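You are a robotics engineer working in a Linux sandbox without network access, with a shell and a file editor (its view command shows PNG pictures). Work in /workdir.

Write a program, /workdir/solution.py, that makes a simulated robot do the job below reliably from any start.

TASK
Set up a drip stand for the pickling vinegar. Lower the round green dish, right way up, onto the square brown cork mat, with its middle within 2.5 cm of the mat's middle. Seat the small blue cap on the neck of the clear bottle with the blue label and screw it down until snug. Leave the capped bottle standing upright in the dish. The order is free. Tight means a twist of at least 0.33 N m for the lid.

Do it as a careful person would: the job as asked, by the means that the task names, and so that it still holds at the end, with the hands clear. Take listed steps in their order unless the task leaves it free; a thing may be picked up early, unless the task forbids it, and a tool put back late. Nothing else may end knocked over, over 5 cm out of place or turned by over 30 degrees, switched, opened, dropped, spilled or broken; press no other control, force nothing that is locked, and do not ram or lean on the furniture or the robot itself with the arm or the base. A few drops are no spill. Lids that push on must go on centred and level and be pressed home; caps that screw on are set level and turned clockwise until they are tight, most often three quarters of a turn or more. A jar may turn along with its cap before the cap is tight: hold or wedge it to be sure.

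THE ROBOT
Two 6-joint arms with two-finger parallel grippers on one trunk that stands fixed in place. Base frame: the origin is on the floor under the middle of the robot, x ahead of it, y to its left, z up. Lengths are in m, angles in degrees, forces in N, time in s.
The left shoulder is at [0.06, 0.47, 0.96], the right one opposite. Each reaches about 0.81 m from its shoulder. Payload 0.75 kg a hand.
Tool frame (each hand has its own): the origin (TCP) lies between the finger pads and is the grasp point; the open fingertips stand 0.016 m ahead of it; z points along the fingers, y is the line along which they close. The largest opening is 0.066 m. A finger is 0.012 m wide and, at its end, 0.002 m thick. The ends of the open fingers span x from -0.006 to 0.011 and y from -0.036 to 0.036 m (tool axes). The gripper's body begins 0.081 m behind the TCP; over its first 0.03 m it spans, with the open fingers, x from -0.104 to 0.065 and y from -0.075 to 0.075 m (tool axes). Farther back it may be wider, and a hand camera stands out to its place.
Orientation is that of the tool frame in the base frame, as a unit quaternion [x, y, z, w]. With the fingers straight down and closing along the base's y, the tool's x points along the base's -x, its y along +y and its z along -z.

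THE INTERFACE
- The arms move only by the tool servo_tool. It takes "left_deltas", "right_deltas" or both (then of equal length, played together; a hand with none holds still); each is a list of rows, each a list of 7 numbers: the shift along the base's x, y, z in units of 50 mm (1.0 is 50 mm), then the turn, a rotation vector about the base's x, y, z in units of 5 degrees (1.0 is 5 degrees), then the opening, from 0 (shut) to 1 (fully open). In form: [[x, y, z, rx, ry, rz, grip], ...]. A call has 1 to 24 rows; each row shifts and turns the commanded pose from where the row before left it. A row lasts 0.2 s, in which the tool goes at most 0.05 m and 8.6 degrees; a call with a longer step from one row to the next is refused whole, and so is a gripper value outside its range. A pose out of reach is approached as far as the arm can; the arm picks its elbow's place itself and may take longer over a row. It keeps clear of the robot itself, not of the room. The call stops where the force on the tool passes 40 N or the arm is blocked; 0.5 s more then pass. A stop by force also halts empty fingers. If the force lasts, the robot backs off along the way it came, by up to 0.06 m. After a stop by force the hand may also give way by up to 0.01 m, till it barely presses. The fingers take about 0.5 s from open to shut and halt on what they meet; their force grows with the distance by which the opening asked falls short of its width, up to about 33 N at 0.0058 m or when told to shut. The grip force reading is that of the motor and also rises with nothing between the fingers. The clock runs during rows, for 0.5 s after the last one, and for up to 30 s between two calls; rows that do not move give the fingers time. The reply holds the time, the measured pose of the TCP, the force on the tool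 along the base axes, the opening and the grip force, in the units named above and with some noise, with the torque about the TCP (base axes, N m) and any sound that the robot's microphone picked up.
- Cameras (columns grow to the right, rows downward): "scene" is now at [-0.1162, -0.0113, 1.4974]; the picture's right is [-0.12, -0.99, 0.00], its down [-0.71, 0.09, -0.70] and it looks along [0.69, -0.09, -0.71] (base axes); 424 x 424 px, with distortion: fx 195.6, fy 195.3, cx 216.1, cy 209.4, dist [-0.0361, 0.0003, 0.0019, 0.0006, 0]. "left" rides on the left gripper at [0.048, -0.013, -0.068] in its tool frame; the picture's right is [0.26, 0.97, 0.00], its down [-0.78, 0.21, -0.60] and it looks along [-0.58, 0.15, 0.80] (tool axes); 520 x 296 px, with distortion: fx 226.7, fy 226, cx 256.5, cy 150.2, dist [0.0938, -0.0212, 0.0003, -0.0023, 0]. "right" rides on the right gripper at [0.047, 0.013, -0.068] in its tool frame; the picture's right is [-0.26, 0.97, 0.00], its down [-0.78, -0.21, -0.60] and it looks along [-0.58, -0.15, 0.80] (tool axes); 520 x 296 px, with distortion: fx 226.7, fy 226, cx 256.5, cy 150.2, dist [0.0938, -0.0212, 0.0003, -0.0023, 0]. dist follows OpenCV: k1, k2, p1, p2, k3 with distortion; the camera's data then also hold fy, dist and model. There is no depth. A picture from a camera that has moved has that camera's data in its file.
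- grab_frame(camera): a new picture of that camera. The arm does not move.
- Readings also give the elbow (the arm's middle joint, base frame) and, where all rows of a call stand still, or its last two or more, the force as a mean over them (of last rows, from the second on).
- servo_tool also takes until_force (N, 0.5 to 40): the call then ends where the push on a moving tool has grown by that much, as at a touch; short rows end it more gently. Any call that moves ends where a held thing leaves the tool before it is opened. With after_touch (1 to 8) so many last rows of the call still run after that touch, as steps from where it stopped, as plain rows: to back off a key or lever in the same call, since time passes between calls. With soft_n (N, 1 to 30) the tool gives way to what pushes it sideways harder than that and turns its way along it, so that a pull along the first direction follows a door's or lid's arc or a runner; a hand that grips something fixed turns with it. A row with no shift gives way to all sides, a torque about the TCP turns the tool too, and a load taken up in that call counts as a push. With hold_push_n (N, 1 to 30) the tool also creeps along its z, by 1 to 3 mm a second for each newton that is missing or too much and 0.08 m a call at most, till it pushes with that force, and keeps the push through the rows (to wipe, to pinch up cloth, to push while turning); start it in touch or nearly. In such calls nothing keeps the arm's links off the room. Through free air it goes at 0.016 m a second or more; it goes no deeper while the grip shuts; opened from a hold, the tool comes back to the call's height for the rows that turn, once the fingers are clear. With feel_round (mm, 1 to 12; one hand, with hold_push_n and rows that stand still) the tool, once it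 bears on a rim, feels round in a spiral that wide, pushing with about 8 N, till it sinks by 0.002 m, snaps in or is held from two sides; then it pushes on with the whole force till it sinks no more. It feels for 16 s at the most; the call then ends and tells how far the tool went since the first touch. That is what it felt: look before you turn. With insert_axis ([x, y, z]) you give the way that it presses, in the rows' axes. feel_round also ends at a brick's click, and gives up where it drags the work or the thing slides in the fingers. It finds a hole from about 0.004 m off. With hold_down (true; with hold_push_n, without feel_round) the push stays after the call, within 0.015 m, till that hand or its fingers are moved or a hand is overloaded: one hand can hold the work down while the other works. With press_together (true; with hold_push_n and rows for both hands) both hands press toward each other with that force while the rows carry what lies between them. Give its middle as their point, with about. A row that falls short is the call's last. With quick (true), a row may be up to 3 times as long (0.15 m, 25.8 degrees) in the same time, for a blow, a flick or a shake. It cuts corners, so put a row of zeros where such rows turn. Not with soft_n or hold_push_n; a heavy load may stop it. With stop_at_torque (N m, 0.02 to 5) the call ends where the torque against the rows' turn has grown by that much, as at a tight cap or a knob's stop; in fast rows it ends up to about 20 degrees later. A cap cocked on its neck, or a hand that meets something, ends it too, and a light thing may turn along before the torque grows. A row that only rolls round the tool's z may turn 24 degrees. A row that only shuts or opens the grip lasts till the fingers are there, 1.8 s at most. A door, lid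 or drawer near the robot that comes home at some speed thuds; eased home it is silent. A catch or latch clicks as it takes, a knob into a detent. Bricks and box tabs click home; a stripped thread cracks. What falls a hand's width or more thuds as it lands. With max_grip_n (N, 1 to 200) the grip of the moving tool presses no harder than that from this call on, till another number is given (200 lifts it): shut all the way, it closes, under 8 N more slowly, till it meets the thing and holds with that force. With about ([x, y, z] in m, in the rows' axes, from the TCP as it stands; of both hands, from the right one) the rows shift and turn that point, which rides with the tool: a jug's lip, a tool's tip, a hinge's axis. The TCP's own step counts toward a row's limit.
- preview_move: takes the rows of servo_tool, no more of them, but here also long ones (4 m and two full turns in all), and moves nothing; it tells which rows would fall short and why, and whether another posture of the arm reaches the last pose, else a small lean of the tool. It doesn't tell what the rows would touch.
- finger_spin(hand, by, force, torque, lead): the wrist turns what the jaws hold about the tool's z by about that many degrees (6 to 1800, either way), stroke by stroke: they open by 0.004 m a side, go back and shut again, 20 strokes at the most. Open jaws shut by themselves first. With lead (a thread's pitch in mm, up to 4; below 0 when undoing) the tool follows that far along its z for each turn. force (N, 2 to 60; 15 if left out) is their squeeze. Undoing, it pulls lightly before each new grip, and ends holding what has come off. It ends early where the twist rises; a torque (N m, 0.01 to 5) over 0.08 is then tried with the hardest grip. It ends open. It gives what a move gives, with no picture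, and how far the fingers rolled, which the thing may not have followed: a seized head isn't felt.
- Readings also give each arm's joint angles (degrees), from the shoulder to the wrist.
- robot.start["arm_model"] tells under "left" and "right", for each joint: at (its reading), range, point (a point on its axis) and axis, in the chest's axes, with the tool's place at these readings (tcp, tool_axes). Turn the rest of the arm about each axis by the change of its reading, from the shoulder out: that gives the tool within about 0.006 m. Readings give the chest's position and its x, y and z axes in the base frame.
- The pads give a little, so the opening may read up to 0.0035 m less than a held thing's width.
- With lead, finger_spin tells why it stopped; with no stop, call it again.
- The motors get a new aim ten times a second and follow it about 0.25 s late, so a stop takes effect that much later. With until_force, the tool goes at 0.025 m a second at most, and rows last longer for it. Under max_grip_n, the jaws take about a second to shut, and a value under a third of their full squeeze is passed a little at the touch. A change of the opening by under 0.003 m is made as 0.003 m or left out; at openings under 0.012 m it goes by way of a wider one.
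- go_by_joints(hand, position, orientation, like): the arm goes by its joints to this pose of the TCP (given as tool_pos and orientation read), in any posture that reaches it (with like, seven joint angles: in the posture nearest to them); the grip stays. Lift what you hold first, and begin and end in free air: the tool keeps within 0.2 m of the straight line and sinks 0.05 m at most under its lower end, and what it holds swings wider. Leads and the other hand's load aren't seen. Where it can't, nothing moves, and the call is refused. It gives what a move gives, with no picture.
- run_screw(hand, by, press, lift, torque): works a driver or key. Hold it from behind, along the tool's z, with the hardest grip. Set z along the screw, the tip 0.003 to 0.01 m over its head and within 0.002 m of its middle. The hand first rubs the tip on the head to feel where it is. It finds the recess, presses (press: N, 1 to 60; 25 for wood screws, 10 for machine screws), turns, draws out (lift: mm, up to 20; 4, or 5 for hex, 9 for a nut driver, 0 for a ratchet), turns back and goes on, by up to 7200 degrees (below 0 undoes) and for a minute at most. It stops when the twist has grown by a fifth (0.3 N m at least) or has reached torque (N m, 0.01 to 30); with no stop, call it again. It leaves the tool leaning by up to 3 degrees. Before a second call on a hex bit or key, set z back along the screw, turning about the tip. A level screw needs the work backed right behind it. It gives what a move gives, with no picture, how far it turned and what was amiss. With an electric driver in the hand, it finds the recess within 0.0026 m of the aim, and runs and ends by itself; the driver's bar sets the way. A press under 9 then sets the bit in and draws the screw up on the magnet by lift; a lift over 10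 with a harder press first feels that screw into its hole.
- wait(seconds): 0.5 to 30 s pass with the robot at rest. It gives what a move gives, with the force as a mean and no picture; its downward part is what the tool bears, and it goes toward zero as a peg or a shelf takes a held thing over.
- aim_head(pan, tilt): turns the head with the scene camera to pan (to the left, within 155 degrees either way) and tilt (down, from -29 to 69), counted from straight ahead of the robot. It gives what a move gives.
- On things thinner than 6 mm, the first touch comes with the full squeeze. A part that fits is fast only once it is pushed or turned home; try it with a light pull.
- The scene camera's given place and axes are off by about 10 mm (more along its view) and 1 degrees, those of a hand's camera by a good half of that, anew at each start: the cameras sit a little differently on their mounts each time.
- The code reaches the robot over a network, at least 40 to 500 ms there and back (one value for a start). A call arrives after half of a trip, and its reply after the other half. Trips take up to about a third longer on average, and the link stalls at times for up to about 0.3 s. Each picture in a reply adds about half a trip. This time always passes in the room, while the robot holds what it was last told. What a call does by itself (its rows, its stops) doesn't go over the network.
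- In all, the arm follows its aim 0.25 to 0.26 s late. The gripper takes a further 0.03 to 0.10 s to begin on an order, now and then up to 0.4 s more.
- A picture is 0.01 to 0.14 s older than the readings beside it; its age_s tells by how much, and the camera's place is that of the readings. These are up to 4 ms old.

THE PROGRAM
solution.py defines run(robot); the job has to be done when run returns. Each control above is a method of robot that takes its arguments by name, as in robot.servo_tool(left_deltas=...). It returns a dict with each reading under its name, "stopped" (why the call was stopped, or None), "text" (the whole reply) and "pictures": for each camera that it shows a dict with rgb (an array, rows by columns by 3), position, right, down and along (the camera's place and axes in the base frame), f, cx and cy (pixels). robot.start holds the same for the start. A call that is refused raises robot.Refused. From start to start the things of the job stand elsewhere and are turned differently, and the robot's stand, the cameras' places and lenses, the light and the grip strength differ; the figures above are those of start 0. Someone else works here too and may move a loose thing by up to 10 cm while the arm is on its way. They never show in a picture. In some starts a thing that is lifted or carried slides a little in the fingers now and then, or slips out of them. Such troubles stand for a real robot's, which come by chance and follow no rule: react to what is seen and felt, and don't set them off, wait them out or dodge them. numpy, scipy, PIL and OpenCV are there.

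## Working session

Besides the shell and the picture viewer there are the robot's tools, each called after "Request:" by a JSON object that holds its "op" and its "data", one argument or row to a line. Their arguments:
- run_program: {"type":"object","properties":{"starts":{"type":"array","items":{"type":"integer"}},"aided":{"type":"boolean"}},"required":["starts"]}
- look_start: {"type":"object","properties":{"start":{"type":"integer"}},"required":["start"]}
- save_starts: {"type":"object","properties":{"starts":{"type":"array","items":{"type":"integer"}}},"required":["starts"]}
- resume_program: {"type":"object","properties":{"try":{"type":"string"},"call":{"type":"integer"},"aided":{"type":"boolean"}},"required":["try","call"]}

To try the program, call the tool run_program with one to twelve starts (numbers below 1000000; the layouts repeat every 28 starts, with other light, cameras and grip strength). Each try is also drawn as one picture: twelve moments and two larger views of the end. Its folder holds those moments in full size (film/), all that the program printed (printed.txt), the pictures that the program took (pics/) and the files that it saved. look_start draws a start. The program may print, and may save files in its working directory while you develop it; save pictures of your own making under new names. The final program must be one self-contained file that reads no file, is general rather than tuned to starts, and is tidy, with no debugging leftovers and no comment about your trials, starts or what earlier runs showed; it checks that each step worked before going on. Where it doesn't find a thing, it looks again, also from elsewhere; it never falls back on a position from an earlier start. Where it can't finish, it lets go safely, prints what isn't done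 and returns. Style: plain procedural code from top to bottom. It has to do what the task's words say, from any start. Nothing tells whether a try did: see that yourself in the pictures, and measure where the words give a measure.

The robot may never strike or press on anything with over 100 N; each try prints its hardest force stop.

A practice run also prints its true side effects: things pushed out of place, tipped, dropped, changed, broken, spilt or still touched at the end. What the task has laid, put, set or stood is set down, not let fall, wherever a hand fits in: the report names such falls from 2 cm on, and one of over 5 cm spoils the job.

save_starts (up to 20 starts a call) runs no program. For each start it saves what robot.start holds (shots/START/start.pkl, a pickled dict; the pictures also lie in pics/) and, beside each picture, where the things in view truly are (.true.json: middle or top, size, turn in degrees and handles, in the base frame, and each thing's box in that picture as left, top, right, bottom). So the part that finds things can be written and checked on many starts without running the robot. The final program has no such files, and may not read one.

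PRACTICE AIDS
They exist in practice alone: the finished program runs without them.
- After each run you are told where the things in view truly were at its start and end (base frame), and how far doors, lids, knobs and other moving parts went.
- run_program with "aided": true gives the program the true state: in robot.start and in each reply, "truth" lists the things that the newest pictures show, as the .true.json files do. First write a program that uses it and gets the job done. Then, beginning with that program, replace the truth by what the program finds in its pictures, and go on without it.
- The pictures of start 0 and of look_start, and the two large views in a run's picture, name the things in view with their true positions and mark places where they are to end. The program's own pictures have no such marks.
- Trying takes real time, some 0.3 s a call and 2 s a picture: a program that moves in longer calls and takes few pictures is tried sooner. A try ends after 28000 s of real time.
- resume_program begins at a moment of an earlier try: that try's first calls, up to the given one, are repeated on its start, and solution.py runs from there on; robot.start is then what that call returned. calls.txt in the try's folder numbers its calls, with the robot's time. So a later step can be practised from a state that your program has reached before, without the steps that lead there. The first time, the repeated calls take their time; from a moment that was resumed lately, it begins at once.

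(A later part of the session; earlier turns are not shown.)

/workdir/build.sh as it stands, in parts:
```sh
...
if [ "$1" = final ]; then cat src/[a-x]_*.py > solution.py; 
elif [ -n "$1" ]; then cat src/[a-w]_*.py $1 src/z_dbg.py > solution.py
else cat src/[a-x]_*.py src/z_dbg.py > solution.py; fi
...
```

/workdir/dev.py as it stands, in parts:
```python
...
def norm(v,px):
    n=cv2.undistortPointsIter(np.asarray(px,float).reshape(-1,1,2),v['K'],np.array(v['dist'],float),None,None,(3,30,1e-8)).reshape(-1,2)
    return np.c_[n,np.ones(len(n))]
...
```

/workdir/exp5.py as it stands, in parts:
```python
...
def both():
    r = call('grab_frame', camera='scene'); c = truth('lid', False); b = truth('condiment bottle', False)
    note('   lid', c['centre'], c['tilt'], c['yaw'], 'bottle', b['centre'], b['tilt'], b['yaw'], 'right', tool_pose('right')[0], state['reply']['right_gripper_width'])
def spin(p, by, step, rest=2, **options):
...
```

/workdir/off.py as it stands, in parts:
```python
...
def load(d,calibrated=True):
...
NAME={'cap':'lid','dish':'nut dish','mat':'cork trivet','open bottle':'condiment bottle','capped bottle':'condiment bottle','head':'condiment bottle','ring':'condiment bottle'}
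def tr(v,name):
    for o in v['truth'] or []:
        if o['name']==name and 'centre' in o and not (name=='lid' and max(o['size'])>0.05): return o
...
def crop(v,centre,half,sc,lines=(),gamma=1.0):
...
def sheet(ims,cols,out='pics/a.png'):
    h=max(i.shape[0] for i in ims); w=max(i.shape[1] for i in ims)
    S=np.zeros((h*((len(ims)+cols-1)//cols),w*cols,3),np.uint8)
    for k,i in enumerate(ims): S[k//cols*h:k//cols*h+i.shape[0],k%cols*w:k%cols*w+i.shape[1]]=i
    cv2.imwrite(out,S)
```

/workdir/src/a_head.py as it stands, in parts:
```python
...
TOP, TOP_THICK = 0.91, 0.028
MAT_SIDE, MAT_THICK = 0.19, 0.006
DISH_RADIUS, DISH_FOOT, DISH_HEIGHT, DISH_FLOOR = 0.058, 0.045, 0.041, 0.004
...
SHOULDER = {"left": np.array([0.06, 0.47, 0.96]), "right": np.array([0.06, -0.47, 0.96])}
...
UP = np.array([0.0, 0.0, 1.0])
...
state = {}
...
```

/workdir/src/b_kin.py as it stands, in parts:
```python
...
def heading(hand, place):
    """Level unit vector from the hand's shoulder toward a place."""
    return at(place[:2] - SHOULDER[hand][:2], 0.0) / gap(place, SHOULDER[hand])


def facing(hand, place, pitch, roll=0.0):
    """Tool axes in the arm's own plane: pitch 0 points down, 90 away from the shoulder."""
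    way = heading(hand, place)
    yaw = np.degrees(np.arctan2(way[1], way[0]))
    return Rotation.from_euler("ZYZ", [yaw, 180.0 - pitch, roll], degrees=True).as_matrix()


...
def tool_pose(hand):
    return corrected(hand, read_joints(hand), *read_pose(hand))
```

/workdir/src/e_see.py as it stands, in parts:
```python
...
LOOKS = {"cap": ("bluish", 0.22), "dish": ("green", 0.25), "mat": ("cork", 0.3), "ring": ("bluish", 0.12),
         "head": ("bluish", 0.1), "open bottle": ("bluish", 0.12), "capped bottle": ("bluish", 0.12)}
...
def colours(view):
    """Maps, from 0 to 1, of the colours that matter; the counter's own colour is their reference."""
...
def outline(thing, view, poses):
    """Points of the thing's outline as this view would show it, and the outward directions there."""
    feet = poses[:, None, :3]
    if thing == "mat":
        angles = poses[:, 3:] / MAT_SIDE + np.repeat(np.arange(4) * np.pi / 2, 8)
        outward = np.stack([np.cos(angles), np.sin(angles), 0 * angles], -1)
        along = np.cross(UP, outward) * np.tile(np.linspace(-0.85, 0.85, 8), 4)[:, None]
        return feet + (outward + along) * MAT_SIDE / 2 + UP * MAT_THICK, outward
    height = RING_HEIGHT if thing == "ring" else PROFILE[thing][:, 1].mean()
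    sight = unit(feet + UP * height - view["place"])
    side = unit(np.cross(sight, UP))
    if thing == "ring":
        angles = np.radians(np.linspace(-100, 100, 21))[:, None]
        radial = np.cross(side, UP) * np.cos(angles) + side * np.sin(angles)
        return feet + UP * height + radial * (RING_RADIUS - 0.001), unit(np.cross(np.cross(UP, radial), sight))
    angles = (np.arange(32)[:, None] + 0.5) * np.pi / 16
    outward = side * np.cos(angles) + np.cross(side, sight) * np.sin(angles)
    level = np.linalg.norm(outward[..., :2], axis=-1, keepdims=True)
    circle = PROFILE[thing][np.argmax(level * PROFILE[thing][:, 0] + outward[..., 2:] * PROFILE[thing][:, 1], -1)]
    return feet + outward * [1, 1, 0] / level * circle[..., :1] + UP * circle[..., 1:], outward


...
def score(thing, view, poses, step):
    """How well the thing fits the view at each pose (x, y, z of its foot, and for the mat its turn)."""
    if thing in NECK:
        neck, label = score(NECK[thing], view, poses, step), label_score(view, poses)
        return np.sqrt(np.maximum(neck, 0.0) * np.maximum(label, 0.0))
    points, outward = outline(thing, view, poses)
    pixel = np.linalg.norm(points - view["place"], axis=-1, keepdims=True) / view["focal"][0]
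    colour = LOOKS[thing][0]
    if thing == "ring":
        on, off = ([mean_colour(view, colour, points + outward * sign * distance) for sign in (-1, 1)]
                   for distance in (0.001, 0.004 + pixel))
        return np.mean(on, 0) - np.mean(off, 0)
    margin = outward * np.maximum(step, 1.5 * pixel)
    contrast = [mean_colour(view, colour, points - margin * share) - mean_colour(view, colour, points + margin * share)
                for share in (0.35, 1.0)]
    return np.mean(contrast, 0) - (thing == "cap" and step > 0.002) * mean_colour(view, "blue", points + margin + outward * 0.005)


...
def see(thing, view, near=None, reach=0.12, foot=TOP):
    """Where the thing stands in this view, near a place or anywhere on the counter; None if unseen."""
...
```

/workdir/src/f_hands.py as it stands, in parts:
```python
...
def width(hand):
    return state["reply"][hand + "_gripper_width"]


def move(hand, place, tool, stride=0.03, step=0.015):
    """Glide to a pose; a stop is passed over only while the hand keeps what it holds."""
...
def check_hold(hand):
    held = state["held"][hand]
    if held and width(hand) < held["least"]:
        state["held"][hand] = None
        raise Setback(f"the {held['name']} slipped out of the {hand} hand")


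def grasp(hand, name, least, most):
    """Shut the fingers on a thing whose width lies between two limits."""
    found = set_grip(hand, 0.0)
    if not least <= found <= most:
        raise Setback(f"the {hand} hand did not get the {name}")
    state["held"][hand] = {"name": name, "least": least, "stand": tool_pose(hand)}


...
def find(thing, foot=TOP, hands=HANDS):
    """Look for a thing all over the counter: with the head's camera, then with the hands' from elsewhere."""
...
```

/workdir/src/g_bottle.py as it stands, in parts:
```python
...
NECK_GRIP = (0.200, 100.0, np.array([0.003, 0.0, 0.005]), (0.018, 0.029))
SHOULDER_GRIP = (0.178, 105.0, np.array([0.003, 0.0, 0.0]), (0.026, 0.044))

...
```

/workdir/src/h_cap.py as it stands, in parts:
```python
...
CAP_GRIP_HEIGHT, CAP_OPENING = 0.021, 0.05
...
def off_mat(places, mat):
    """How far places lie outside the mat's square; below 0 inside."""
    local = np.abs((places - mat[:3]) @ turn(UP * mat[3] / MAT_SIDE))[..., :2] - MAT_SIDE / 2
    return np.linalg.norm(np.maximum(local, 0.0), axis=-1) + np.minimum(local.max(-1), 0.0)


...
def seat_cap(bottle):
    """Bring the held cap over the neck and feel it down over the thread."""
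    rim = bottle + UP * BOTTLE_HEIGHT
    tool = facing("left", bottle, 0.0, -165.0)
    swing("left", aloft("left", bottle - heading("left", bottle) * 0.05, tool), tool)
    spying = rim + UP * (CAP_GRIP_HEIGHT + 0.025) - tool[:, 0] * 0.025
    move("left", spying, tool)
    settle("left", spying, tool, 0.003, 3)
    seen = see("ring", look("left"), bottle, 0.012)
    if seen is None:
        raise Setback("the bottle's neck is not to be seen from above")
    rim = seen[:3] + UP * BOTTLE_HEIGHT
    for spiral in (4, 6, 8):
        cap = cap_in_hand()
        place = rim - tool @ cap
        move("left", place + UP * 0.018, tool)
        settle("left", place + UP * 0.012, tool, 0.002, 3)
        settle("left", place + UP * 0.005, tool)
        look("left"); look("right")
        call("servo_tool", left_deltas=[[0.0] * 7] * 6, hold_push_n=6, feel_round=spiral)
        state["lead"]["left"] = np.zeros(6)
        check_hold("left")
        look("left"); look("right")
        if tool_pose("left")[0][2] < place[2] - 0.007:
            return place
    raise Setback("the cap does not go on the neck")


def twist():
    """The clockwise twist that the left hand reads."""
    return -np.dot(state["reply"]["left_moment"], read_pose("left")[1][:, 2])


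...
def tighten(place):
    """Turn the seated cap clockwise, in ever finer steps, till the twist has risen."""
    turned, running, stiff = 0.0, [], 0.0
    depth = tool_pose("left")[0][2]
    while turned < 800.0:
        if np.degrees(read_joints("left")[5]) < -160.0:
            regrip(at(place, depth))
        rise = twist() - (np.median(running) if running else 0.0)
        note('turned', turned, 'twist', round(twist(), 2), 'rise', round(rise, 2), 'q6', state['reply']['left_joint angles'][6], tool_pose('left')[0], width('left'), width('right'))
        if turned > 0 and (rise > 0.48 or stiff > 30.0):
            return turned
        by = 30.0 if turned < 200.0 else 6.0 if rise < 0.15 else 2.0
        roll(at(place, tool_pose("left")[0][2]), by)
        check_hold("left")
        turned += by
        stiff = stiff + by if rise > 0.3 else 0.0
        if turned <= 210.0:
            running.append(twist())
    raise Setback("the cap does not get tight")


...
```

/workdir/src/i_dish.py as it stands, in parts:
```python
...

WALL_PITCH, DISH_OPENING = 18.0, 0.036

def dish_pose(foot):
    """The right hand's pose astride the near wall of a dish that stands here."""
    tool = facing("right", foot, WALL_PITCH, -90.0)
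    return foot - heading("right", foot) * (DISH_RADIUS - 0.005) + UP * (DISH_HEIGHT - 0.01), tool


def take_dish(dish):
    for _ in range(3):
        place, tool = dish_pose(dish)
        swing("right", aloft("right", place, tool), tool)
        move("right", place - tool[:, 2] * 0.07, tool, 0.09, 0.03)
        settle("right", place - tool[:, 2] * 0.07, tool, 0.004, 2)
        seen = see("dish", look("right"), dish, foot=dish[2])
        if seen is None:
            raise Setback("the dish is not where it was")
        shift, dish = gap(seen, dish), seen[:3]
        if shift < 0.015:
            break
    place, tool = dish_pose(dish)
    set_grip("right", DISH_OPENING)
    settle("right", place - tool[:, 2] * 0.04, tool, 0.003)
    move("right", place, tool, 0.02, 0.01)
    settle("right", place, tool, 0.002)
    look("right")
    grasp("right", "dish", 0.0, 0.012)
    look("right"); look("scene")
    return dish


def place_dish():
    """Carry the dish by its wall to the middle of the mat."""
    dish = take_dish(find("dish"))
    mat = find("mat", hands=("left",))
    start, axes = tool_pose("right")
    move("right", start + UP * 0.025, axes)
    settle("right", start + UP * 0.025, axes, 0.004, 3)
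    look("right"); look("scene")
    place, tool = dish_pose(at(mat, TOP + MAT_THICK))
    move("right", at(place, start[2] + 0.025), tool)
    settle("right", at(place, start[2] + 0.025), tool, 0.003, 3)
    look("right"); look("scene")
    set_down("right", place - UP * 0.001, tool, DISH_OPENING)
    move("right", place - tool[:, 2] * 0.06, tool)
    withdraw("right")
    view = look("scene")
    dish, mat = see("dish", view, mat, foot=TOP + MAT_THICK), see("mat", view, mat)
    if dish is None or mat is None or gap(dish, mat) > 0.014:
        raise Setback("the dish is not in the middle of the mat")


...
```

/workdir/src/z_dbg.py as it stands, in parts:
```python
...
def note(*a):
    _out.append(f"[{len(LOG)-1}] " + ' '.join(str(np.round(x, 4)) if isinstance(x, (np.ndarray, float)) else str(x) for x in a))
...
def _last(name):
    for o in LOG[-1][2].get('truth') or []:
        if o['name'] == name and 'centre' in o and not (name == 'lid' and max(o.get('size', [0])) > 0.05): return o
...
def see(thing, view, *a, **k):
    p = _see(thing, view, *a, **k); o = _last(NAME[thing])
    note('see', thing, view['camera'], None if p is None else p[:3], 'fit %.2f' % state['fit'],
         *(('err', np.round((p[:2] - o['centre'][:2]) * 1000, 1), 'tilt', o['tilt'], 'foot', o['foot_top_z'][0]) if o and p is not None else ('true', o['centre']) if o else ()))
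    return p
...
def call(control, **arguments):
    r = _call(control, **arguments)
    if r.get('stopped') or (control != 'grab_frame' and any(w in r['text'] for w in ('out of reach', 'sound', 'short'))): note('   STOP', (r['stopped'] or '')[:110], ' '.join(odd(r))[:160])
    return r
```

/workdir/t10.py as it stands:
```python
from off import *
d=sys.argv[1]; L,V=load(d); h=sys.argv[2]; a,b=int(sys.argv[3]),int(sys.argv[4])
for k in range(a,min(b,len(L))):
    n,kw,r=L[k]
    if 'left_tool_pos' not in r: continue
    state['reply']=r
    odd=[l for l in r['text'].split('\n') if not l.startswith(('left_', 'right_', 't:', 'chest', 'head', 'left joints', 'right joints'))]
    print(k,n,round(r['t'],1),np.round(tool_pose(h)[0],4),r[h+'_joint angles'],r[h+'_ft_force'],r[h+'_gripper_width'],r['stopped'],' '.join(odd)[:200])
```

Request:
{"op": "run_program", "data": {
  "starts": [12],
  "aided": true
}}

```text
start 12: the program ran to its end; ended at 430 s after 329 calls; force stops 0; side effects: none; picture: runs/017_start12/film.png
truly, at the start (base frame, m): nut dish middle [0.385, -0.245, 0.93], turned 155.0 degrees; cork trivet middle [0.426, -0.049, 0.913], turned 90.0 degrees; condiment bottle middle [0.382, 0.153, 1.026], turned 132.0 degrees; nut dish top [0.385, -0.245, 0.914], turned 155.0 degrees; apple ring middle [0.31, -0.53, 0.913], turned -90.0 degrees; apple ring middle [0.385, -0.53, 0.913], turned -90.0 degrees; lid middle [0.37, 0.32, 0.919], turned -90.0 degrees; apple ring middle [0.46, -0.53, 0.913], turned -90.0 degrees; popping corn cup middle [0.34, 0.7, 0.94], turned -90.0 degrees; lid middle [0.63, -0.485, 0.999], turned -90.0 degrees; screw-top jelly jar middle [0.63, -0.485, 0.956], turned -90.0 degrees; popper switch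 middle [0.463, 0.78, 0.954], turned to 0.0 degrees (shut 0.0, open 60.0); pint canning jar middle [0.6, -0.255, 0.971], turned -90.0 degrees; dehydrator top tray middle [0.597, -0.76, 1.077], slid to 0.0 (shut 0.0, open 0.19); popper hood middle [0.548, 0.819, 1.169], turned to -0.0 degrees (shut 0.0, open 100.0); jar cabinet right drawer middle [0.462, 0.474, 0.755], slid to 0.0 (shut 0.0, open 0.368)
truly, at the end (base frame, m): nut dish middle [0.439, -0.042, 0.936], turned 143.0 degrees; cork trivet middle [0.427, -0.037, 0.913], turned 90.0 degrees; condiment bottle middle [0.442, -0.041, 1.036], turned 109.0 degrees; nut dish top [0.439, -0.042, 0.92], turned 143.0 degrees; apple ring middle [0.31, -0.53, 0.913], turned -90.0 degrees; apple ring middle [0.385, -0.53, 0.913], turned -90.0 degrees; apple ring middle [0.46, -0.53, 0.913], turned -90.0 degrees; popping corn cup middle [0.34, 0.7, 0.94], turned -90.0 degrees; lid middle [0.63, -0.485, 0.999], turned -90.0 degrees; popper hood middle [0.548, 0.819, 1.169], turned to -0.0 degrees (shut 0.0, open 100.0); screw-top jelly jar middle [0.63, -0.485, 0.956], turned -90.0 degrees; dehydrator top tray middle [0.597, -0.76, 1.077], slid to 0.0 (shut 0.0, open 0.19); popper switch middle [0.463, 0.78, 0.954], turned to 0.0 degrees (shut 0.0, open 60.0)
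truly, parts that move: popper switch turns from 0 (shut) to 60 (open) degrees: 0 at the start, 0 to 0 on the way, 0 at the end; dehydrator top tray slides from 0 (shut) to 190 (open) mm: 0 at the start, 0 to 0 on the way, 0 at the end; popper hood turns from 0 (shut) to 100 (open) degrees: -0 at the start, -0 to -0 on the way, -0 at the end; jar cabinet right drawer slides from 0 (shut) to 368 (open) mm: 0 at the start, 0 to 0 on the way, 0 at the end; window cabinet right drawer slides from 0 (shut) to 368 (open) mm: 0 at the start, 0 to 0 on the way, 0 at the end; dehydrator middle tray slides from 0 (shut) to 190 (open) mm: 0 at the start, 0 to 0 on the way, 0 at the end; blind slat turns from 0 (shut) to 72 (open) degrees: 0 at the start, 0 to 0 on the way, 0 at the end; blind slat turns from 0 (shut) to 72 (open) degrees: 0 at the start, 0 to 0 on the way, 0 at the end
Setback: the dish is not in the middle of the mat.
Setback: the bottle is not where it was.
Done: the capped bottle stands in the dish on the mat.
```

```bash
cd /workdir && cut -c1-170 runs/017_start12/notes.txt
```

```text
[0] > calibrate
[27] see open bottle scene [0.3823 0.157  0.91  ] fit 0.22 err [0.3 4. ] tilt 0 foot 0.91
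[28] see mat scene [ 0.4249 -0.0436  0.91  ] fit 0.61 err [-1.1  5.4] tilt 0 foot 0.91
[29] see cap scene [0.3691 0.3253 0.91  ] fit 0.55 err [-0.9  5.3] tilt 0 foot 0.91
[30] PLAN edge 0.25 W [0.328 0.204 0.91 ] 0.3776 0.7253
[30] > take_bottle left open bottle
[32] see open bottle scene [0.3823 0.1567 0.91  ] fit 0.22 err [0.3 3.7] tilt 0 foot 0.91
[38] see ring left [0.3797 0.157  0.91  ] fit 0.22 err [-2.3  4. ] tilt 0 foot 0.91
[45] see ring left [0.382  0.1573 0.91  ] fit 0.24 err [0.  4.3] tilt 0 foot 0.91
[45] > grasp left bottle
[46]    width 0.0264 30.4
[46] > carry_bottle
[55] > set_down left
[66] see open bottle scene [0.3357 0.2023 0.91  ] fit 0.26 err [1.7 5.3] tilt 0 foot 0.91
[66] > take_cap
[73] see cap left [0.3691 0.3236 0.91  ] fit 0.42 err [-0.9  3.6] tilt 0 foot 0.91
[80] see cap left [0.3682 0.324  0.91  ] fit 0.30 err [-1.8  4. ] tilt 0 foot 0.91
[80] > grasp left cap
[81]    width 0.03 29.9
[84] in hand [ 1.2 -0.2 19.6] fit 0.35 err [-1.5  3.3 -0. ] tilt 0
[86] > take_bottle right open bottle
[88] see open bottle scene [0.3347 0.2027 0.91  ] fit 0.26 err [0.7 5.7] tilt 0 foot 0.91
[94] see ring right [0.332 0.203 0.91 ] fit 0.47 err [-2.  6.] tilt 0 foot 0.91
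[103] see ring right [0.332 0.202 0.91 ] fit 0.43 err [-2.  5.] tilt 0 foot 0.91
[103] > grasp right bottle
[104]    width 0.0362 30.1
[104] > seat_cap
[109] see ring left [0.332  0.2013 0.91  ] fit 0.13 err [-2.   4.3] tilt 0 foot 0.91
[110] in hand [ 1.   0.5 19.7] fit 0.29 err [-0.6  4.   1.9] tilt 0
[124] > tighten
[124] turned 0.0 twist 0.04 rise 0.04 q6 163.3 [0.3326 0.2016 1.1516] 0.0298 0.0342
[125] turned 30.0 twist 0.07 rise 0.0 q6 133.6 [0.3325 0.2017 1.1511] 0.0298 0.0342
[126] turned 60.0 twist 0.06 rise -0.01 q6 103.5 [0.3324 0.2017 1.1507] 0.0298 0.0342
[127] turned 90.0 twist 0.08 rise 0.01 q6 73.7 [0.3324 0.2017 1.1505] 0.0298 0.0342
[128] turned 120.0 twist 0.13 rise 0.06 q6 43.8 [0.3313 0.2021 1.1503] 0.0298 0.034
[129] turned 150.0 twist 0.12 rise 0.04 q6 14.3 [0.3312 0.2018 1.1498] 0.0298 0.034
[130] turned 180.0 twist 0.08 rise -0.0 q6 -16.0 [0.3311 0.2018 1.1495] 0.0298 0.034
[131] turned 210.0 twist 0.1 rise 0.02 q6 -45.7 [0.3319 0.2013 1.149 ] 0.0298 0.0338
[132] turned 216.0 twist 0.03 rise -0.05 q6 -51.7 [0.3316 0.2017 1.1489] 0.0298 0.0338
[133] turned 222.0 twist 0.05 rise -0.03 q6 -57.8 [0.3304 0.2025 1.1487] 0.0298 0.0336
[134] turned 228.0 twist 0.05 rise -0.03 q6 -63.6 [0.3314 0.2023 1.1487] 0.0298 0.0336
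[135] turned 234.0 twist -0.0 rise -0.08 q6 -69.5 [0.3317 0.2022 1.1487] 0.0298 0.0336
[136] turned 240.0 twist 0.07 rise -0.0 q6 -75.7 [0.3321 0.2023 1.1484] 0.0298 0.0334
[137] turned 246.0 twist 0.29 rise 0.21 q6 -81.0 [0.3316 0.2027 1.1484] 0.0298 0.0334
[138] turned 248.0 twist 0.36 rise 0.28 q6 -82.8 [0.3323 0.2025 1.1482] 0.0298 0.0332
[139] turned 250.0 twist 0.39 rise 0.31 q6 -84.8 [0.3323 0.2025 1.1482] 0.0298 0.0332
[140] turned 252.0 twist 0.36 rise 0.29 q6 -86.6 [0.3315 0.203  1.1485] 0.0298 0.0332
[141] turned 254.0 twist 0.4 rise 0.32 q6 -88.5 [0.332  0.2028 1.1482] 0.0298 0.0332
[142] turned 256.0 twist 0.36 rise 0.28 q6 -90.4 [0.3324 0.2028 1.1481] 0.0298 0.033
[143] turned 258.0 twist 0.47 rise 0.39 q6 -92.3 [0.3324 0.2029 1.1482] 0.0298 0.0328
[144] turned 260.0 twist 0.43 rise 0.35 q6 -94.6 [0.3321 0.2034 1.1482] 0.0298 0.0328
[145] turned 262.0 twist 0.4 rise 0.32 q6 -96.8 [0.332  0.2036 1.1481] 0.0298 0.0322
[146] turned 264.0 twist 0.37 rise 0.29 q6 -98.5 [0.3324 0.2033 1.1481] 0.0298 0.032
[147] turned 266.0 twist 0.49 rise 0.41 q6 -100.4 [0.3325 0.2034 1.1482] 0.0298 0.0318
[148] turned 268.0 twist 0.4 rise 0.32 q6 -102.5 [0.3342 0.2024 1.1482] 0.0298 0.0316
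[149] turned 270.0 twist 0.26 rise 0.18 q6 -104.9 [0.3319 0.2043 1.1481] 0.0298 0.0312
[150] turned 272.0 twist 0.33 rise 0.26 q6 -106.7 [0.3328 0.2039 1.1481] 0.0298 0.0308
[151] turned 274.0 twist 0.37 rise 0.29 q6 -108.4 [0.3331 0.2041 1.1482] 0.0298 0.0306
[152] turned 276.0 twist 0.44 rise 0.36 q6 -110.6 [0.3333 0.2042 1.1482] 0.0298 0.0304
[153] turned 278.0 twist 0.52 rise 0.44 q6 -112.2 [0.3337 0.2042 1.1478] 0.0298 0.0302
[154] turned 280.0 twist 0.57 rise 0.49 q6 -114.0 [0.334  0.2044 1.148 ] 0.0298 0.0298
[167] > place_dish
[168] see dish scene [ 0.3864 -0.2406  0.91  ] fit 0.45 err [1.4 4.4] tilt 0 foot 0.91
[168] > take_dish
[174] see dish right [ 0.387  -0.2427  0.91  ] fit 0.32 err [2.  2.3] tilt 0 foot 0.91
[182] > grasp right dish
[183]    width 0.0024 29.6
[186] see mat scene [ 0.4251 -0.0444  0.91  ] fit 0.61 err [-0.9  4.6] tilt 0 foot 0.91
[194]    STOP stopped in row 2 (right hand): the held thing left the tool; the commanded pose is now the measured one stopped in row 2 (right hand): the held thing left t
[201] > set_down right
[216] see dish scene [ 0.4011 -0.109   0.916 ] fit 0.52 err [0.1 6. ] tilt 0 foot 0.916
[216] see mat scene [ 0.4233 -0.0376  0.91  ] fit 0.50 err [-0.7  2.4] tilt 0 foot 0.91
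[216] !! SETBACK in place_dish the dish is not in the middle of the mat
[216] > let_go
[220] > place_dish
[221] see dish scene [ 0.4072 -0.1099  0.91  ] fit 0.48 err [6.2 5.1] tilt 0 foot 0.916
[221] > take_dish
[228] see dish right [ 0.4072 -0.1081  0.91  ] fit 0.28 err [6.2 6.9] tilt 0 foot 0.916
[235] > grasp right dish
[236]    width 0.0038 30.1
[239] see mat scene [ 0.4284 -0.034   0.91  ] fit 0.49 err [0.4 2. ] tilt 0 foot 0.91
[250] > set_down right
[262] see dish scene [ 0.4397 -0.0361  0.916 ] fit 0.58 err [-0.3  5.9] tilt 0 foot 0.916
[262] see mat scene [ 0.428  -0.0316  0.91  ] fit 0.47 err [1.  5.4] tilt 0 foot 0.91
[262] > stand_bottle
[263] see capped bottle scene [0.3337 0.2047 0.91  ] fit 0.38 err [-0.3  4.7] tilt 0 foot 0.91
[263] > take_bottle left capped bottle
[265] see capped bottle scene [0.3337 0.2047 0.91  ] fit 0.38 err [-0.3  4.7] tilt 0 foot 0.91
[270] see head left None fit 0.08 true [0.334, 0.2, 1.026]
[270] !! SETBACK in take_bottle the bottle is not where it was
[270] !! SETBACK in stand_bottle the bottle is not where it was
[270] > let_go
[278] > stand_bottle
[279] see capped bottle scene [0.334  0.2047 0.91  ] fit 0.38 err [0.  4.7] tilt 0 foot 0.91
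[279] > take_bottle left capped bottle
[281] see capped bottle scene [0.334 0.205 0.91 ] fit 0.38 err [0. 5.] tilt 0 foot 0.91
[286] see head left [0.3327 0.2033 0.91  ] fit 0.10 err [-1.3  3.3] tilt 0 foot 0.91
[291] see head left [0.334  0.2037 0.91  ] fit 0.13 err [0.  3.7] tilt 0 foot 0.91
[291] > grasp left bottle
[292]    width 0.0256 29.9
[293] see dish scene [ 0.4383 -0.0361  0.916 ] fit 0.59 err [-1.7  5.9] tilt 0 foot 0.916
[293] > carry_bottle
[312] > set_down left
[329] see capped bottle scene [ 0.4456 -0.0331  0.92  ] fit 0.27 err [3.6 7.9] tilt 0 foot 0.92
```

View /workdir/runs/017_start12/film.png

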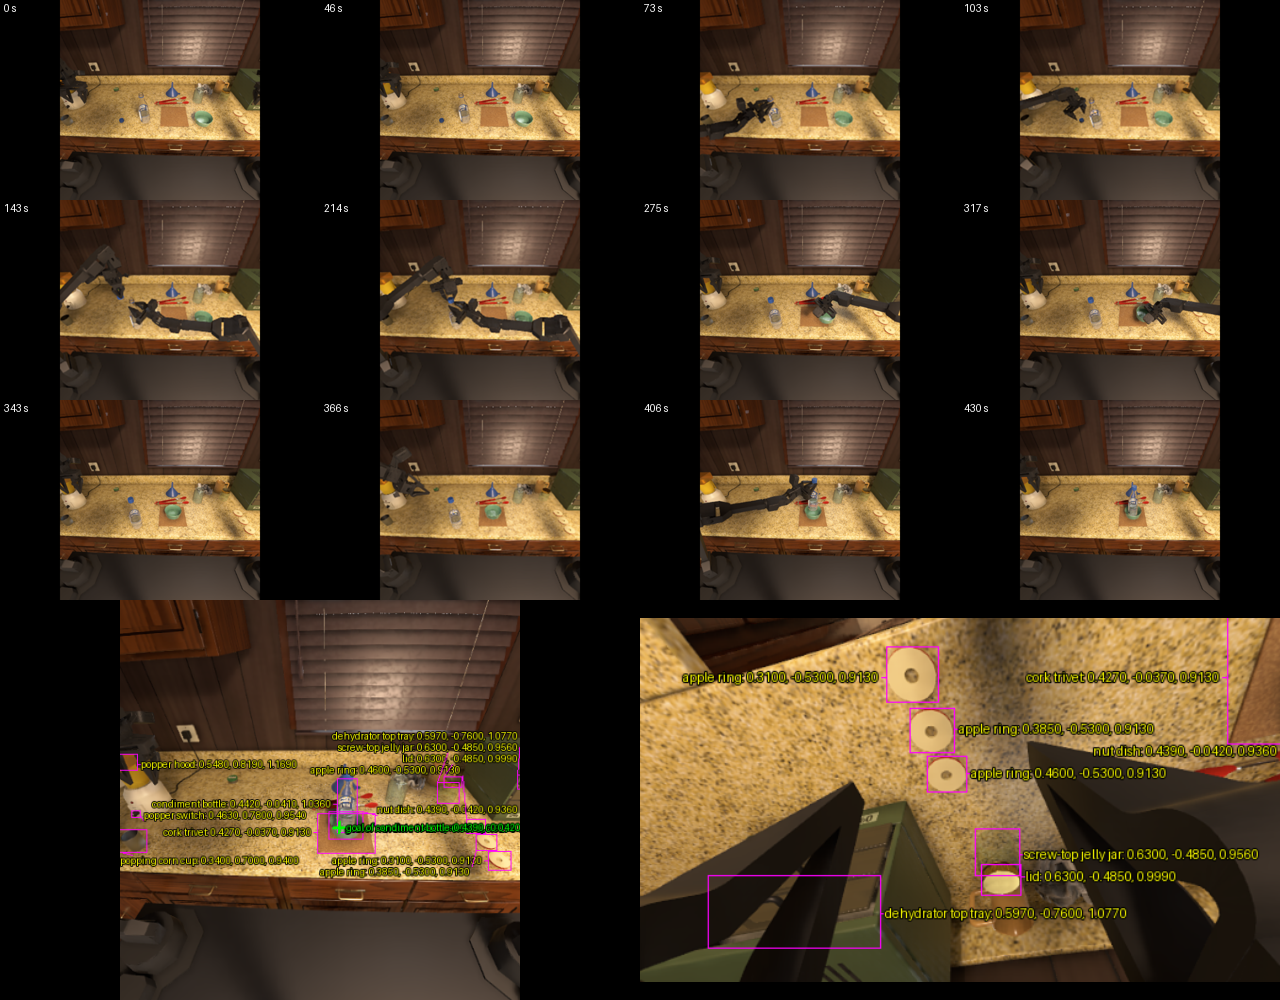

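```bash
cd /workdir && python3 - <<'E'
from off import *
L,V=load('runs/017_start12'); ims=[]
for v in V:
    if 168<v['call']<262:
        o=tr(v,'nut dish'); state['reply']=v['reply']
        if o: print(v['call'],v['camera'],o['centre'],o['tilt'],o['yaw'],o['foot_top_z'],np.round(tool_pose('right')[0],3),v['reply']['right_gripper_width'])
        if v['camera']=='right' : ims.append(v['rgb'][::-1,::-1,::-1].copy()); cv2.putText(ims[-1],str(v['call']),(3,14),0,.5,(0,255,255))
    if v['call'] in (270,286,291): ims.append(v['rgb'][::-1,::-1,::-1].copy()); cv2.putText(ims[-1],str(v['call']),(3,14),0,.5,(0,255,255))
sheet(ims[:5]+ims[8:10]+ims[-2:],3)
E
python3 t10.py runs/017_start12 right 182 202 | cut -c1-150
```

```text
174 right [0.385, -0.245, 0.93] 0 155.0 [0.91, 0.951] [ 0.322 -0.285  1.007] 0.0658
182 right [0.385, -0.245, 0.93] 0 155.0 [0.91, 0.951] [ 0.344 -0.274  0.94 ] 0.0358
184 right [0.384, -0.24, 0.937] 8 159.0 [0.906, 0.968] [ 0.344 -0.274  0.94 ] 0.0024
185 scene [0.384, -0.24, 0.937] 8 159.0 [0.906, 0.968] [ 0.344 -0.274  0.94 ] 0.0024
186 scene [0.384, -0.24, 0.937] 8 159.0 [0.906, 0.968] [ 0.344 -0.274  0.94 ] 0.0024
190 right [0.386, -0.241, 0.962] 8 159.0 [0.931, 0.993] [ 0.345 -0.273  0.965] 0.0024
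191 scene [0.385, -0.241, 0.962] 8 159.0 [0.931, 0.993] [ 0.345 -0.273  0.965] 0.0024
200 right [0.405, -0.133, 0.936] 0 160.0 [0.916, 0.957] [ 0.392 -0.084  0.966] 0.0
201 scene [0.405, -0.133, 0.936] 0 160.0 [0.916, 0.957] [ 0.392 -0.084  0.966] 0.0
216 scene [0.401, -0.115, 0.936] 0 152.0 [0.916, 0.957] [ 0.3   -0.469  1.223] 0.066
221 scene [0.401, -0.115, 0.936] 0 152.0 [0.916, 0.957] [ 0.3   -0.473  1.221] 0.066
228 right [0.401, -0.115, 0.936] 0 152.0 [0.916, 0.957] [ 0.355 -0.165  1.007] 0.066
235 right [0.401, -0.115, 0.936] 0 152.0 [0.916, 0.957] [ 0.37  -0.146  0.938] 0.036
237 right [0.413, -0.119, 0.947] 12 140.0 [0.915, 0.979] [ 0.37  -0.146  0.938] 0.0038
238 scene [0.413, -0.119, 0.947] 12 140.0 [0.915, 0.979] [ 0.37  -0.146  0.938] 0.0038
239 scene [0.413, -0.119, 0.947] 12 140.0 [0.915, 0.979] [ 0.37  -0.146  0.938] 0.0038
243 right [0.414, -0.119, 0.974] 13 140.0 [0.942, 1.007] [ 0.371 -0.145  0.965] 0.0036
244 scene [0.414, -0.119, 0.974] 13 140.0 [0.942, 1.007] [ 0.371 -0.145  0.965] 0.0036
249 right [0.438, -0.044, 0.971] 12 144.0 [0.939, 1.002] [ 0.396 -0.074  0.962] 0.0036
250 scene [0.438, -0.044, 0.971] 12 144.0 [0.939, 1.002] [ 0.396 -0.074  0.962] 0.0036
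183 servo_tool 261.8 [ 0.3438 -0.2739  0.9402] [35.0, -8.2, 0.0, 125.1, -2.3, 46.2, -90.4] [5.2, 2.2, 1.9] 0.0024 None 
187 servo_tool 263.7 [ 0.341  -0.2756  0.9592] [35.0, -9.8, 0.0, 122.7, -2.1, 51.2, -90.8] [0.7, -0.3, -12.2] 0.0024 None 
188 servo_tool 264.5 [ 0.3443 -0.2738  0.9644] [35.0, -10.1, 0.0, 122.0, -2.4, 51.3, -90.8] [1.2, 0.3, -10.6] 0.0024 None 
189 servo_tool 265.5 [ 0.3454 -0.2734  0.9654] [35.0, -10.1, 0.0, 121.9, -2.4, 51.1, -90.3] [1.6, 0.2, -5.9] 0.0024 None 
192 servo_tool 266.9 [ 0.3512 -0.2469  0.9651] [37.9, -6.3, 0.0, 118.0, -2.5, 51.4, -89.7] [-9.6, -9.1, -5.0] 0.0024 None 
193 servo_tool 267.9 [ 0.3602 -0.215   0.9638] [40.8, -1.5, 0.0, 112.7, -2.6, 51.6, -88.7] [-10.0, -9.3, -7.1] 0.0024 None 
194 servo_tool 269.7 [ 0.3661 -0.1847  0.9702] [43.5, 2.3, 0.0, 106.8, -2.9, 53.3, -88.4] [-1.2, -0.6, -1.3] 0.0 stopped in row 2 (right hand): the he
195 servo_tool 270.7 [ 0.373  -0.1572  0.966 ] [45.4, 7.2, 0.0, 101.4, -2.7, 54.5, -88.5] [-9.9, -10.9, -4.5] 0.0 None 
196 servo_tool 271.7 [ 0.379  -0.128   0.9656] [47.4, 11.7, 0.0, 95.2, -2.6, 56.1, -89.3] [-10.4, -11.0, -3.6] 0.0 None 
197 servo_tool 272.7 [ 0.3905 -0.1004  0.9642] [48.3, 16.7, 0.0, 88.2, -1.8, 57.9, -90.7] [-10.3, -13.1, -4.2] 0.0 None 
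198 servo_tool 273.6 [ 0.3918 -0.0847  0.9649] [49.3, 19.1, 0.0, 84.5, -1.5, 59.1, -91.1] [-12.0, -14.5, -4.5] 0.0 None 
199 servo_tool 274.4 [ 0.3915 -0.0839  0.9664] [49.4, 19.2, 0.0, 84.0, -1.5, 59.6, -91.2] [-9.1, -11.7, -6.3] 0.0 None 
```

View /workdir/pics/a.png

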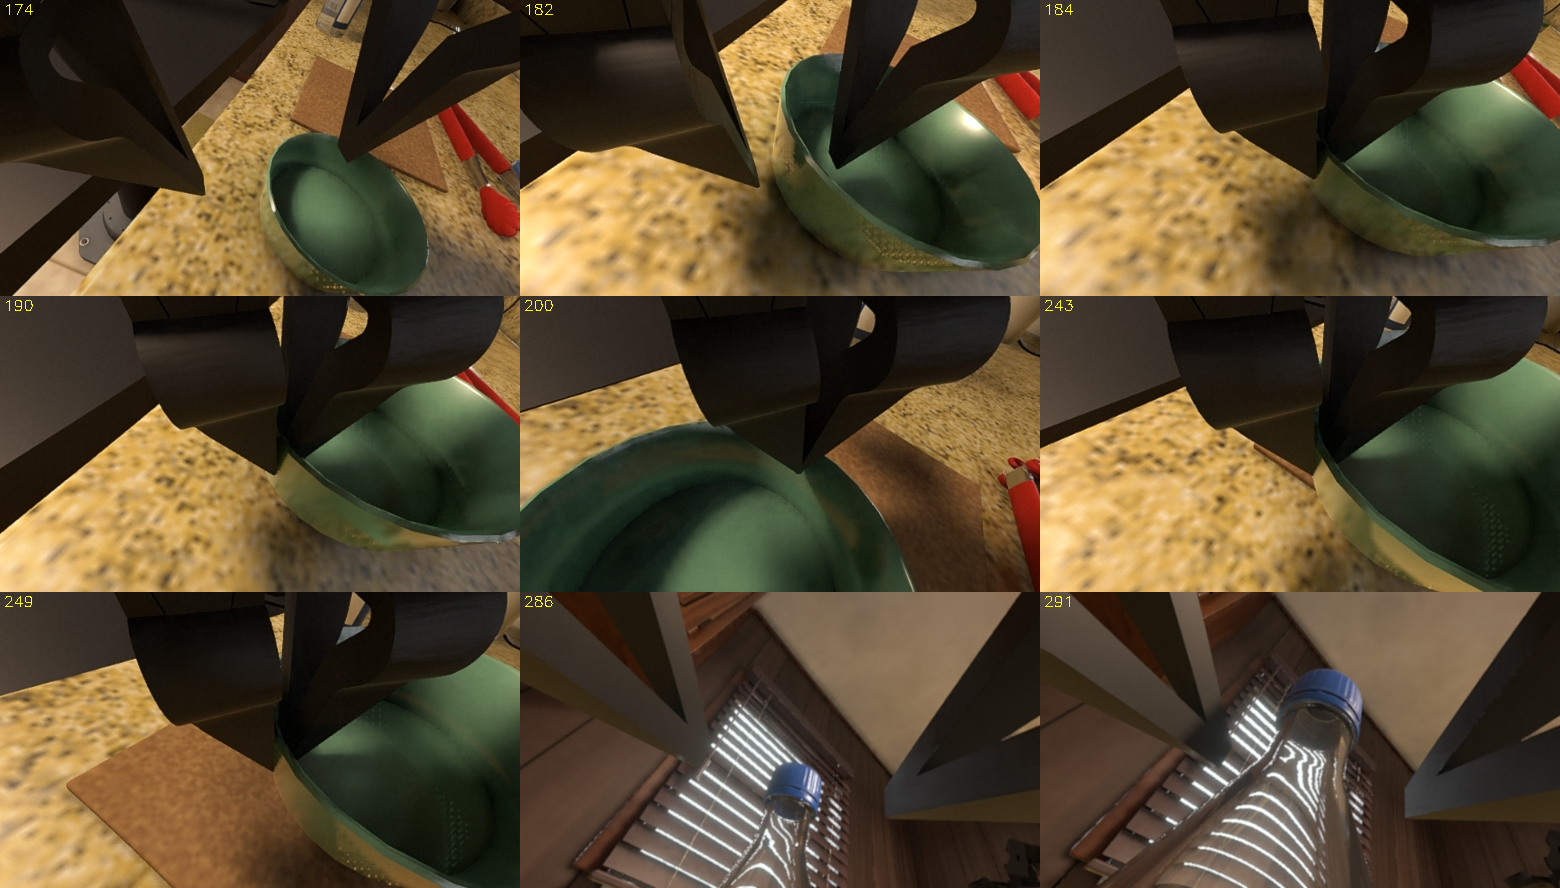

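```bash
cd /workdir && python3 - <<'E'
s=open('src/e_see.py').read()
s=s.replace('''    return feet + outward * [1, 1, 0] / level * circle[..., :1] + UP * circle[..., 1:], outward
''','''    radial, ahead = outward * [1, 1, 0] / level, np.cross(UP, side)
    if thing == "head":
        radial -= 2 * ahead * np.maximum((radial * ahead).sum(-1, keepdims=True), 0.0) * (outward[..., 2:] < 0)
    return feet + radial * circle[..., :1] + UP * circle[..., 1:], outward
''')
open('src/e_see.py','w').write(s)
E
cat > t31.py <<'E'
from off import *
ims=[]
for th in LOOKS: LOOKS[th]=(LOOKS[th][0],-1)
for arg in sys.argv[1:]:
    d,th,calls=arg.split(':'); L,V=load('runs/'+d)
    for v in V:
        if v['call'] in map(int,calls.split(',')):
            o=tr(v,NAME[th]); p=see(th,v,o['centre'],0.015,o['foot_top_z'][0]); P=outline(th,v,p[None])[0][0]; print(v['call'],np.round((p[:2]-o['centre'][:2])*1000,1),state['fit'])
            c=P.mean(0); half=0.033*226/np.linalg.norm(v['place']-c)*(2.5 if th=='dish' else 1)
            w=dict(v); w['rgb']=np.repeat((colours(v)[LOOKS[th][0]]*255).astype(np.uint8)[...,None],3,2)
            ims+=[crop(v,c,half,125.2/half,[],0.7)[:250,:250],crop(w,c,half,125.2/half,[(P,(0,0,255))])[:250,:250]]
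sheet(ims,6)
E
python3 t31.py 017_start12:head:270,291,263 017_start12:ring:38,45,94,103,109,120
```

```text
263 [-0.7  4.7] 0.53176695
270 [-0.7  4.3] 0.1343435
291 [0.  3.7] 0.18287042
38 [-2.3  4. ] 0.22412717
45 [0.  4.3] 0.24037361
94 [-2.  6.] 0.4674105
103 [-2.  5.] 0.43087935
109 [-2.   4.3] 0.13318017
120 [-2.3  4. ] 0.22605765
```

View /workdir/pics/a.png

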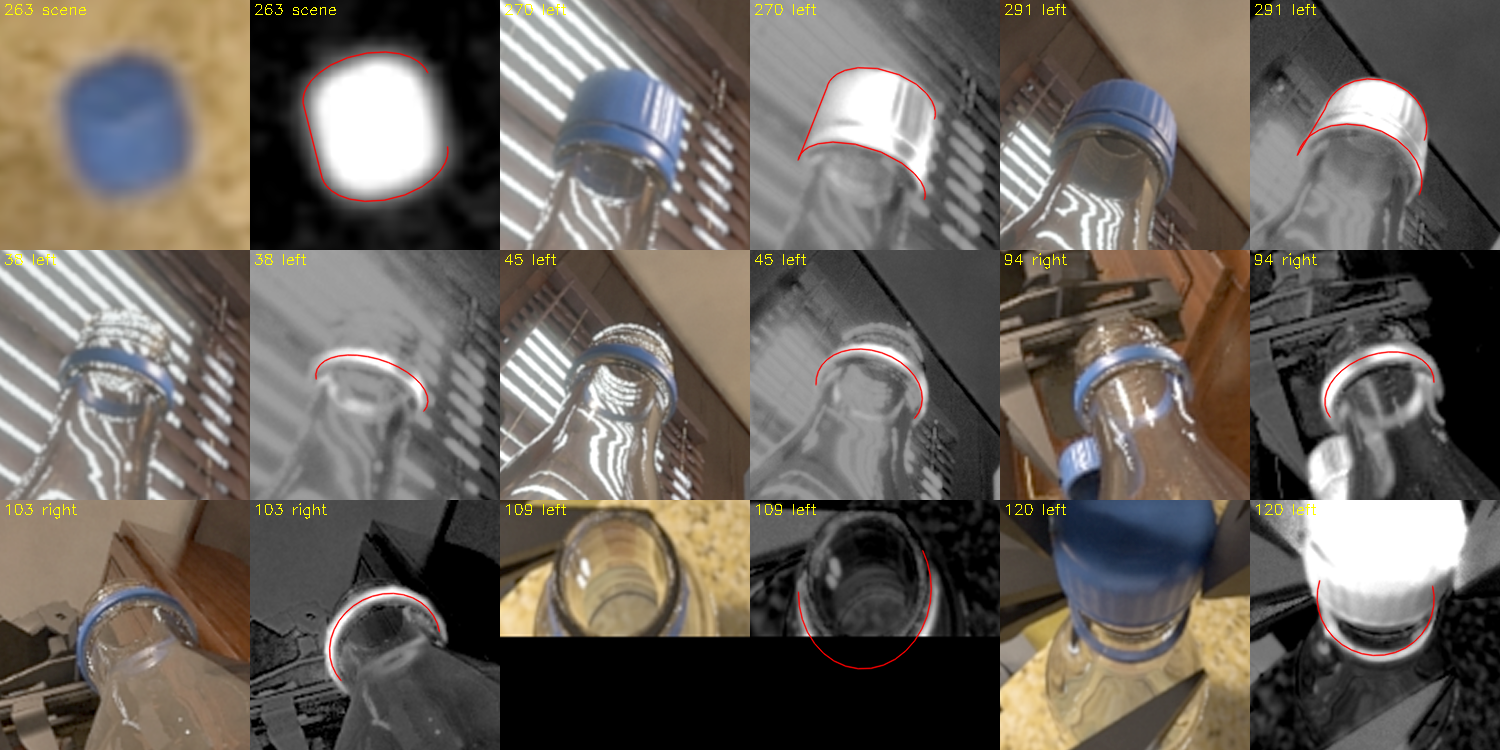

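```bash
cd /workdir && python3 - <<'E'
def sub(f,*pairs):
    s=open(f).read()
    for a,b in zip(pairs[::2],pairs[1::2]):
        assert a in s,(f,a); s=s.replace(a,b)
    open(f,'w').write(s)
sub('src/e_see.py','np.maximum(step, 1.5 * pixel)','np.maximum(max(step, 0.0015), 1.5 * pixel)')
sub('src/h_cap.py','spying = rim + UP * (CAP_GRIP_HEIGHT + 0.025) - tool[:, 0] * 0.025','spying = rim + UP * (CAP_GRIP_HEIGHT + 0.022) - tool[:, 0] * 0.004',
 '''        note('turned', turned, 'twist', round(twist(), 2), 'rise', round(rise, 2), 'q6', state['reply']['left_joint angles'][6], tool_pose('left')[0], width('left'), width('right'))
''','''        tnote(turned, rise)
''')
sub('src/g_bottle.py','SHOULDER_GRIP = (0.178, 105.0, np.array([0.003, 0.0, 0.0]), (0.026, 0.044))','SHOULDER_GRIP = (0.163, 105.0, np.array([0.003, 0.0, 0.0]), (0.034, 0.058))')
sub('src/f_hands.py','if held and width(hand) < held["least"]:','if held and (width(hand) < held["least"] or "left the tool" in (state["reply"]["stopped"] or "")):')
sub('src/i_dish.py','WALL_PITCH, DISH_OPENING = 18.0, 0.036','WALL_PITCH, DISH_OPENING = 8.0, 0.032',
'''    tool = facing("right", foot, WALL_PITCH, -90.0)
    return foot - heading("right", foot) * (DISH_RADIUS - 0.005) + UP * (DISH_HEIGHT - 0.01), tool
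''','''    place = foot - heading("right", foot) * (DISH_RADIUS - 0.003) + UP * (DISH_HEIGHT - 0.009)
    for pitch in np.arange(WALL_PITCH, 30.0, 2.0):
        tool = facing("right", foot, pitch, -90.0)
        if np.linalg.norm(place + UP * 0.02 - 0.2 * tool[:, 2] - SHOULDER["right"]) < 0.59:
            break
    return place, tool
''','grasp("right", "dish", 0.0, 0.012)','grasp("right", "dish", 0.001, 0.012)',
'''    dish = take_dish(find("dish"))
    mat = find("mat", hands=("left",))
''','''    dish, mat = find("dish"), find("mat")
    if off_mat(dish, mat) < 0.0:
        dish = find("dish", TOP + MAT_THICK)
    take_dish(dish)
    mat = find("mat", hands=("left",))
''','move("right", place - tool[:, 2] * 0.06, tool)','move("right", place - tool[:, 2] * 0.045 - heading("right", place) * 0.005, tool)')
s=open('src/z_dbg.py').read()
s+='''
def tnote(turned, rise):
    if turned < 200 and turned > 0: return
    extra = ()
    if state['robot'].start.get('truth'):
        call('grab_frame', camera='left'); c = _last('lid'); b = _last('condiment bottle')
        if c and b: extra = ('rel', (b['yaw'] - c['yaw']) % 360, 'byaw', b['yaw'], 'tilt', b['tilt'], c['tilt'], 'z', c['centre'][2], b['centre'][2])
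    note('turn', turned, 'tw %.2f rise %.2f' % (twist(), rise), 'z %.4f' % tool_pose('left')[0][2], width('left'), width('right'), *extra)
'''
open('src/z_dbg.py','w').write(s)
open('sub.py','w').write('''def sub(f,*pairs):
    s=open(f).read()
    for a,b in zip(pairs[::2],pairs[1::2]):
        assert a in s,(f,a); s=s.replace(a,b)
    open(f,'w').write(s)
''')
E
./build.sh
```

```text
built
```

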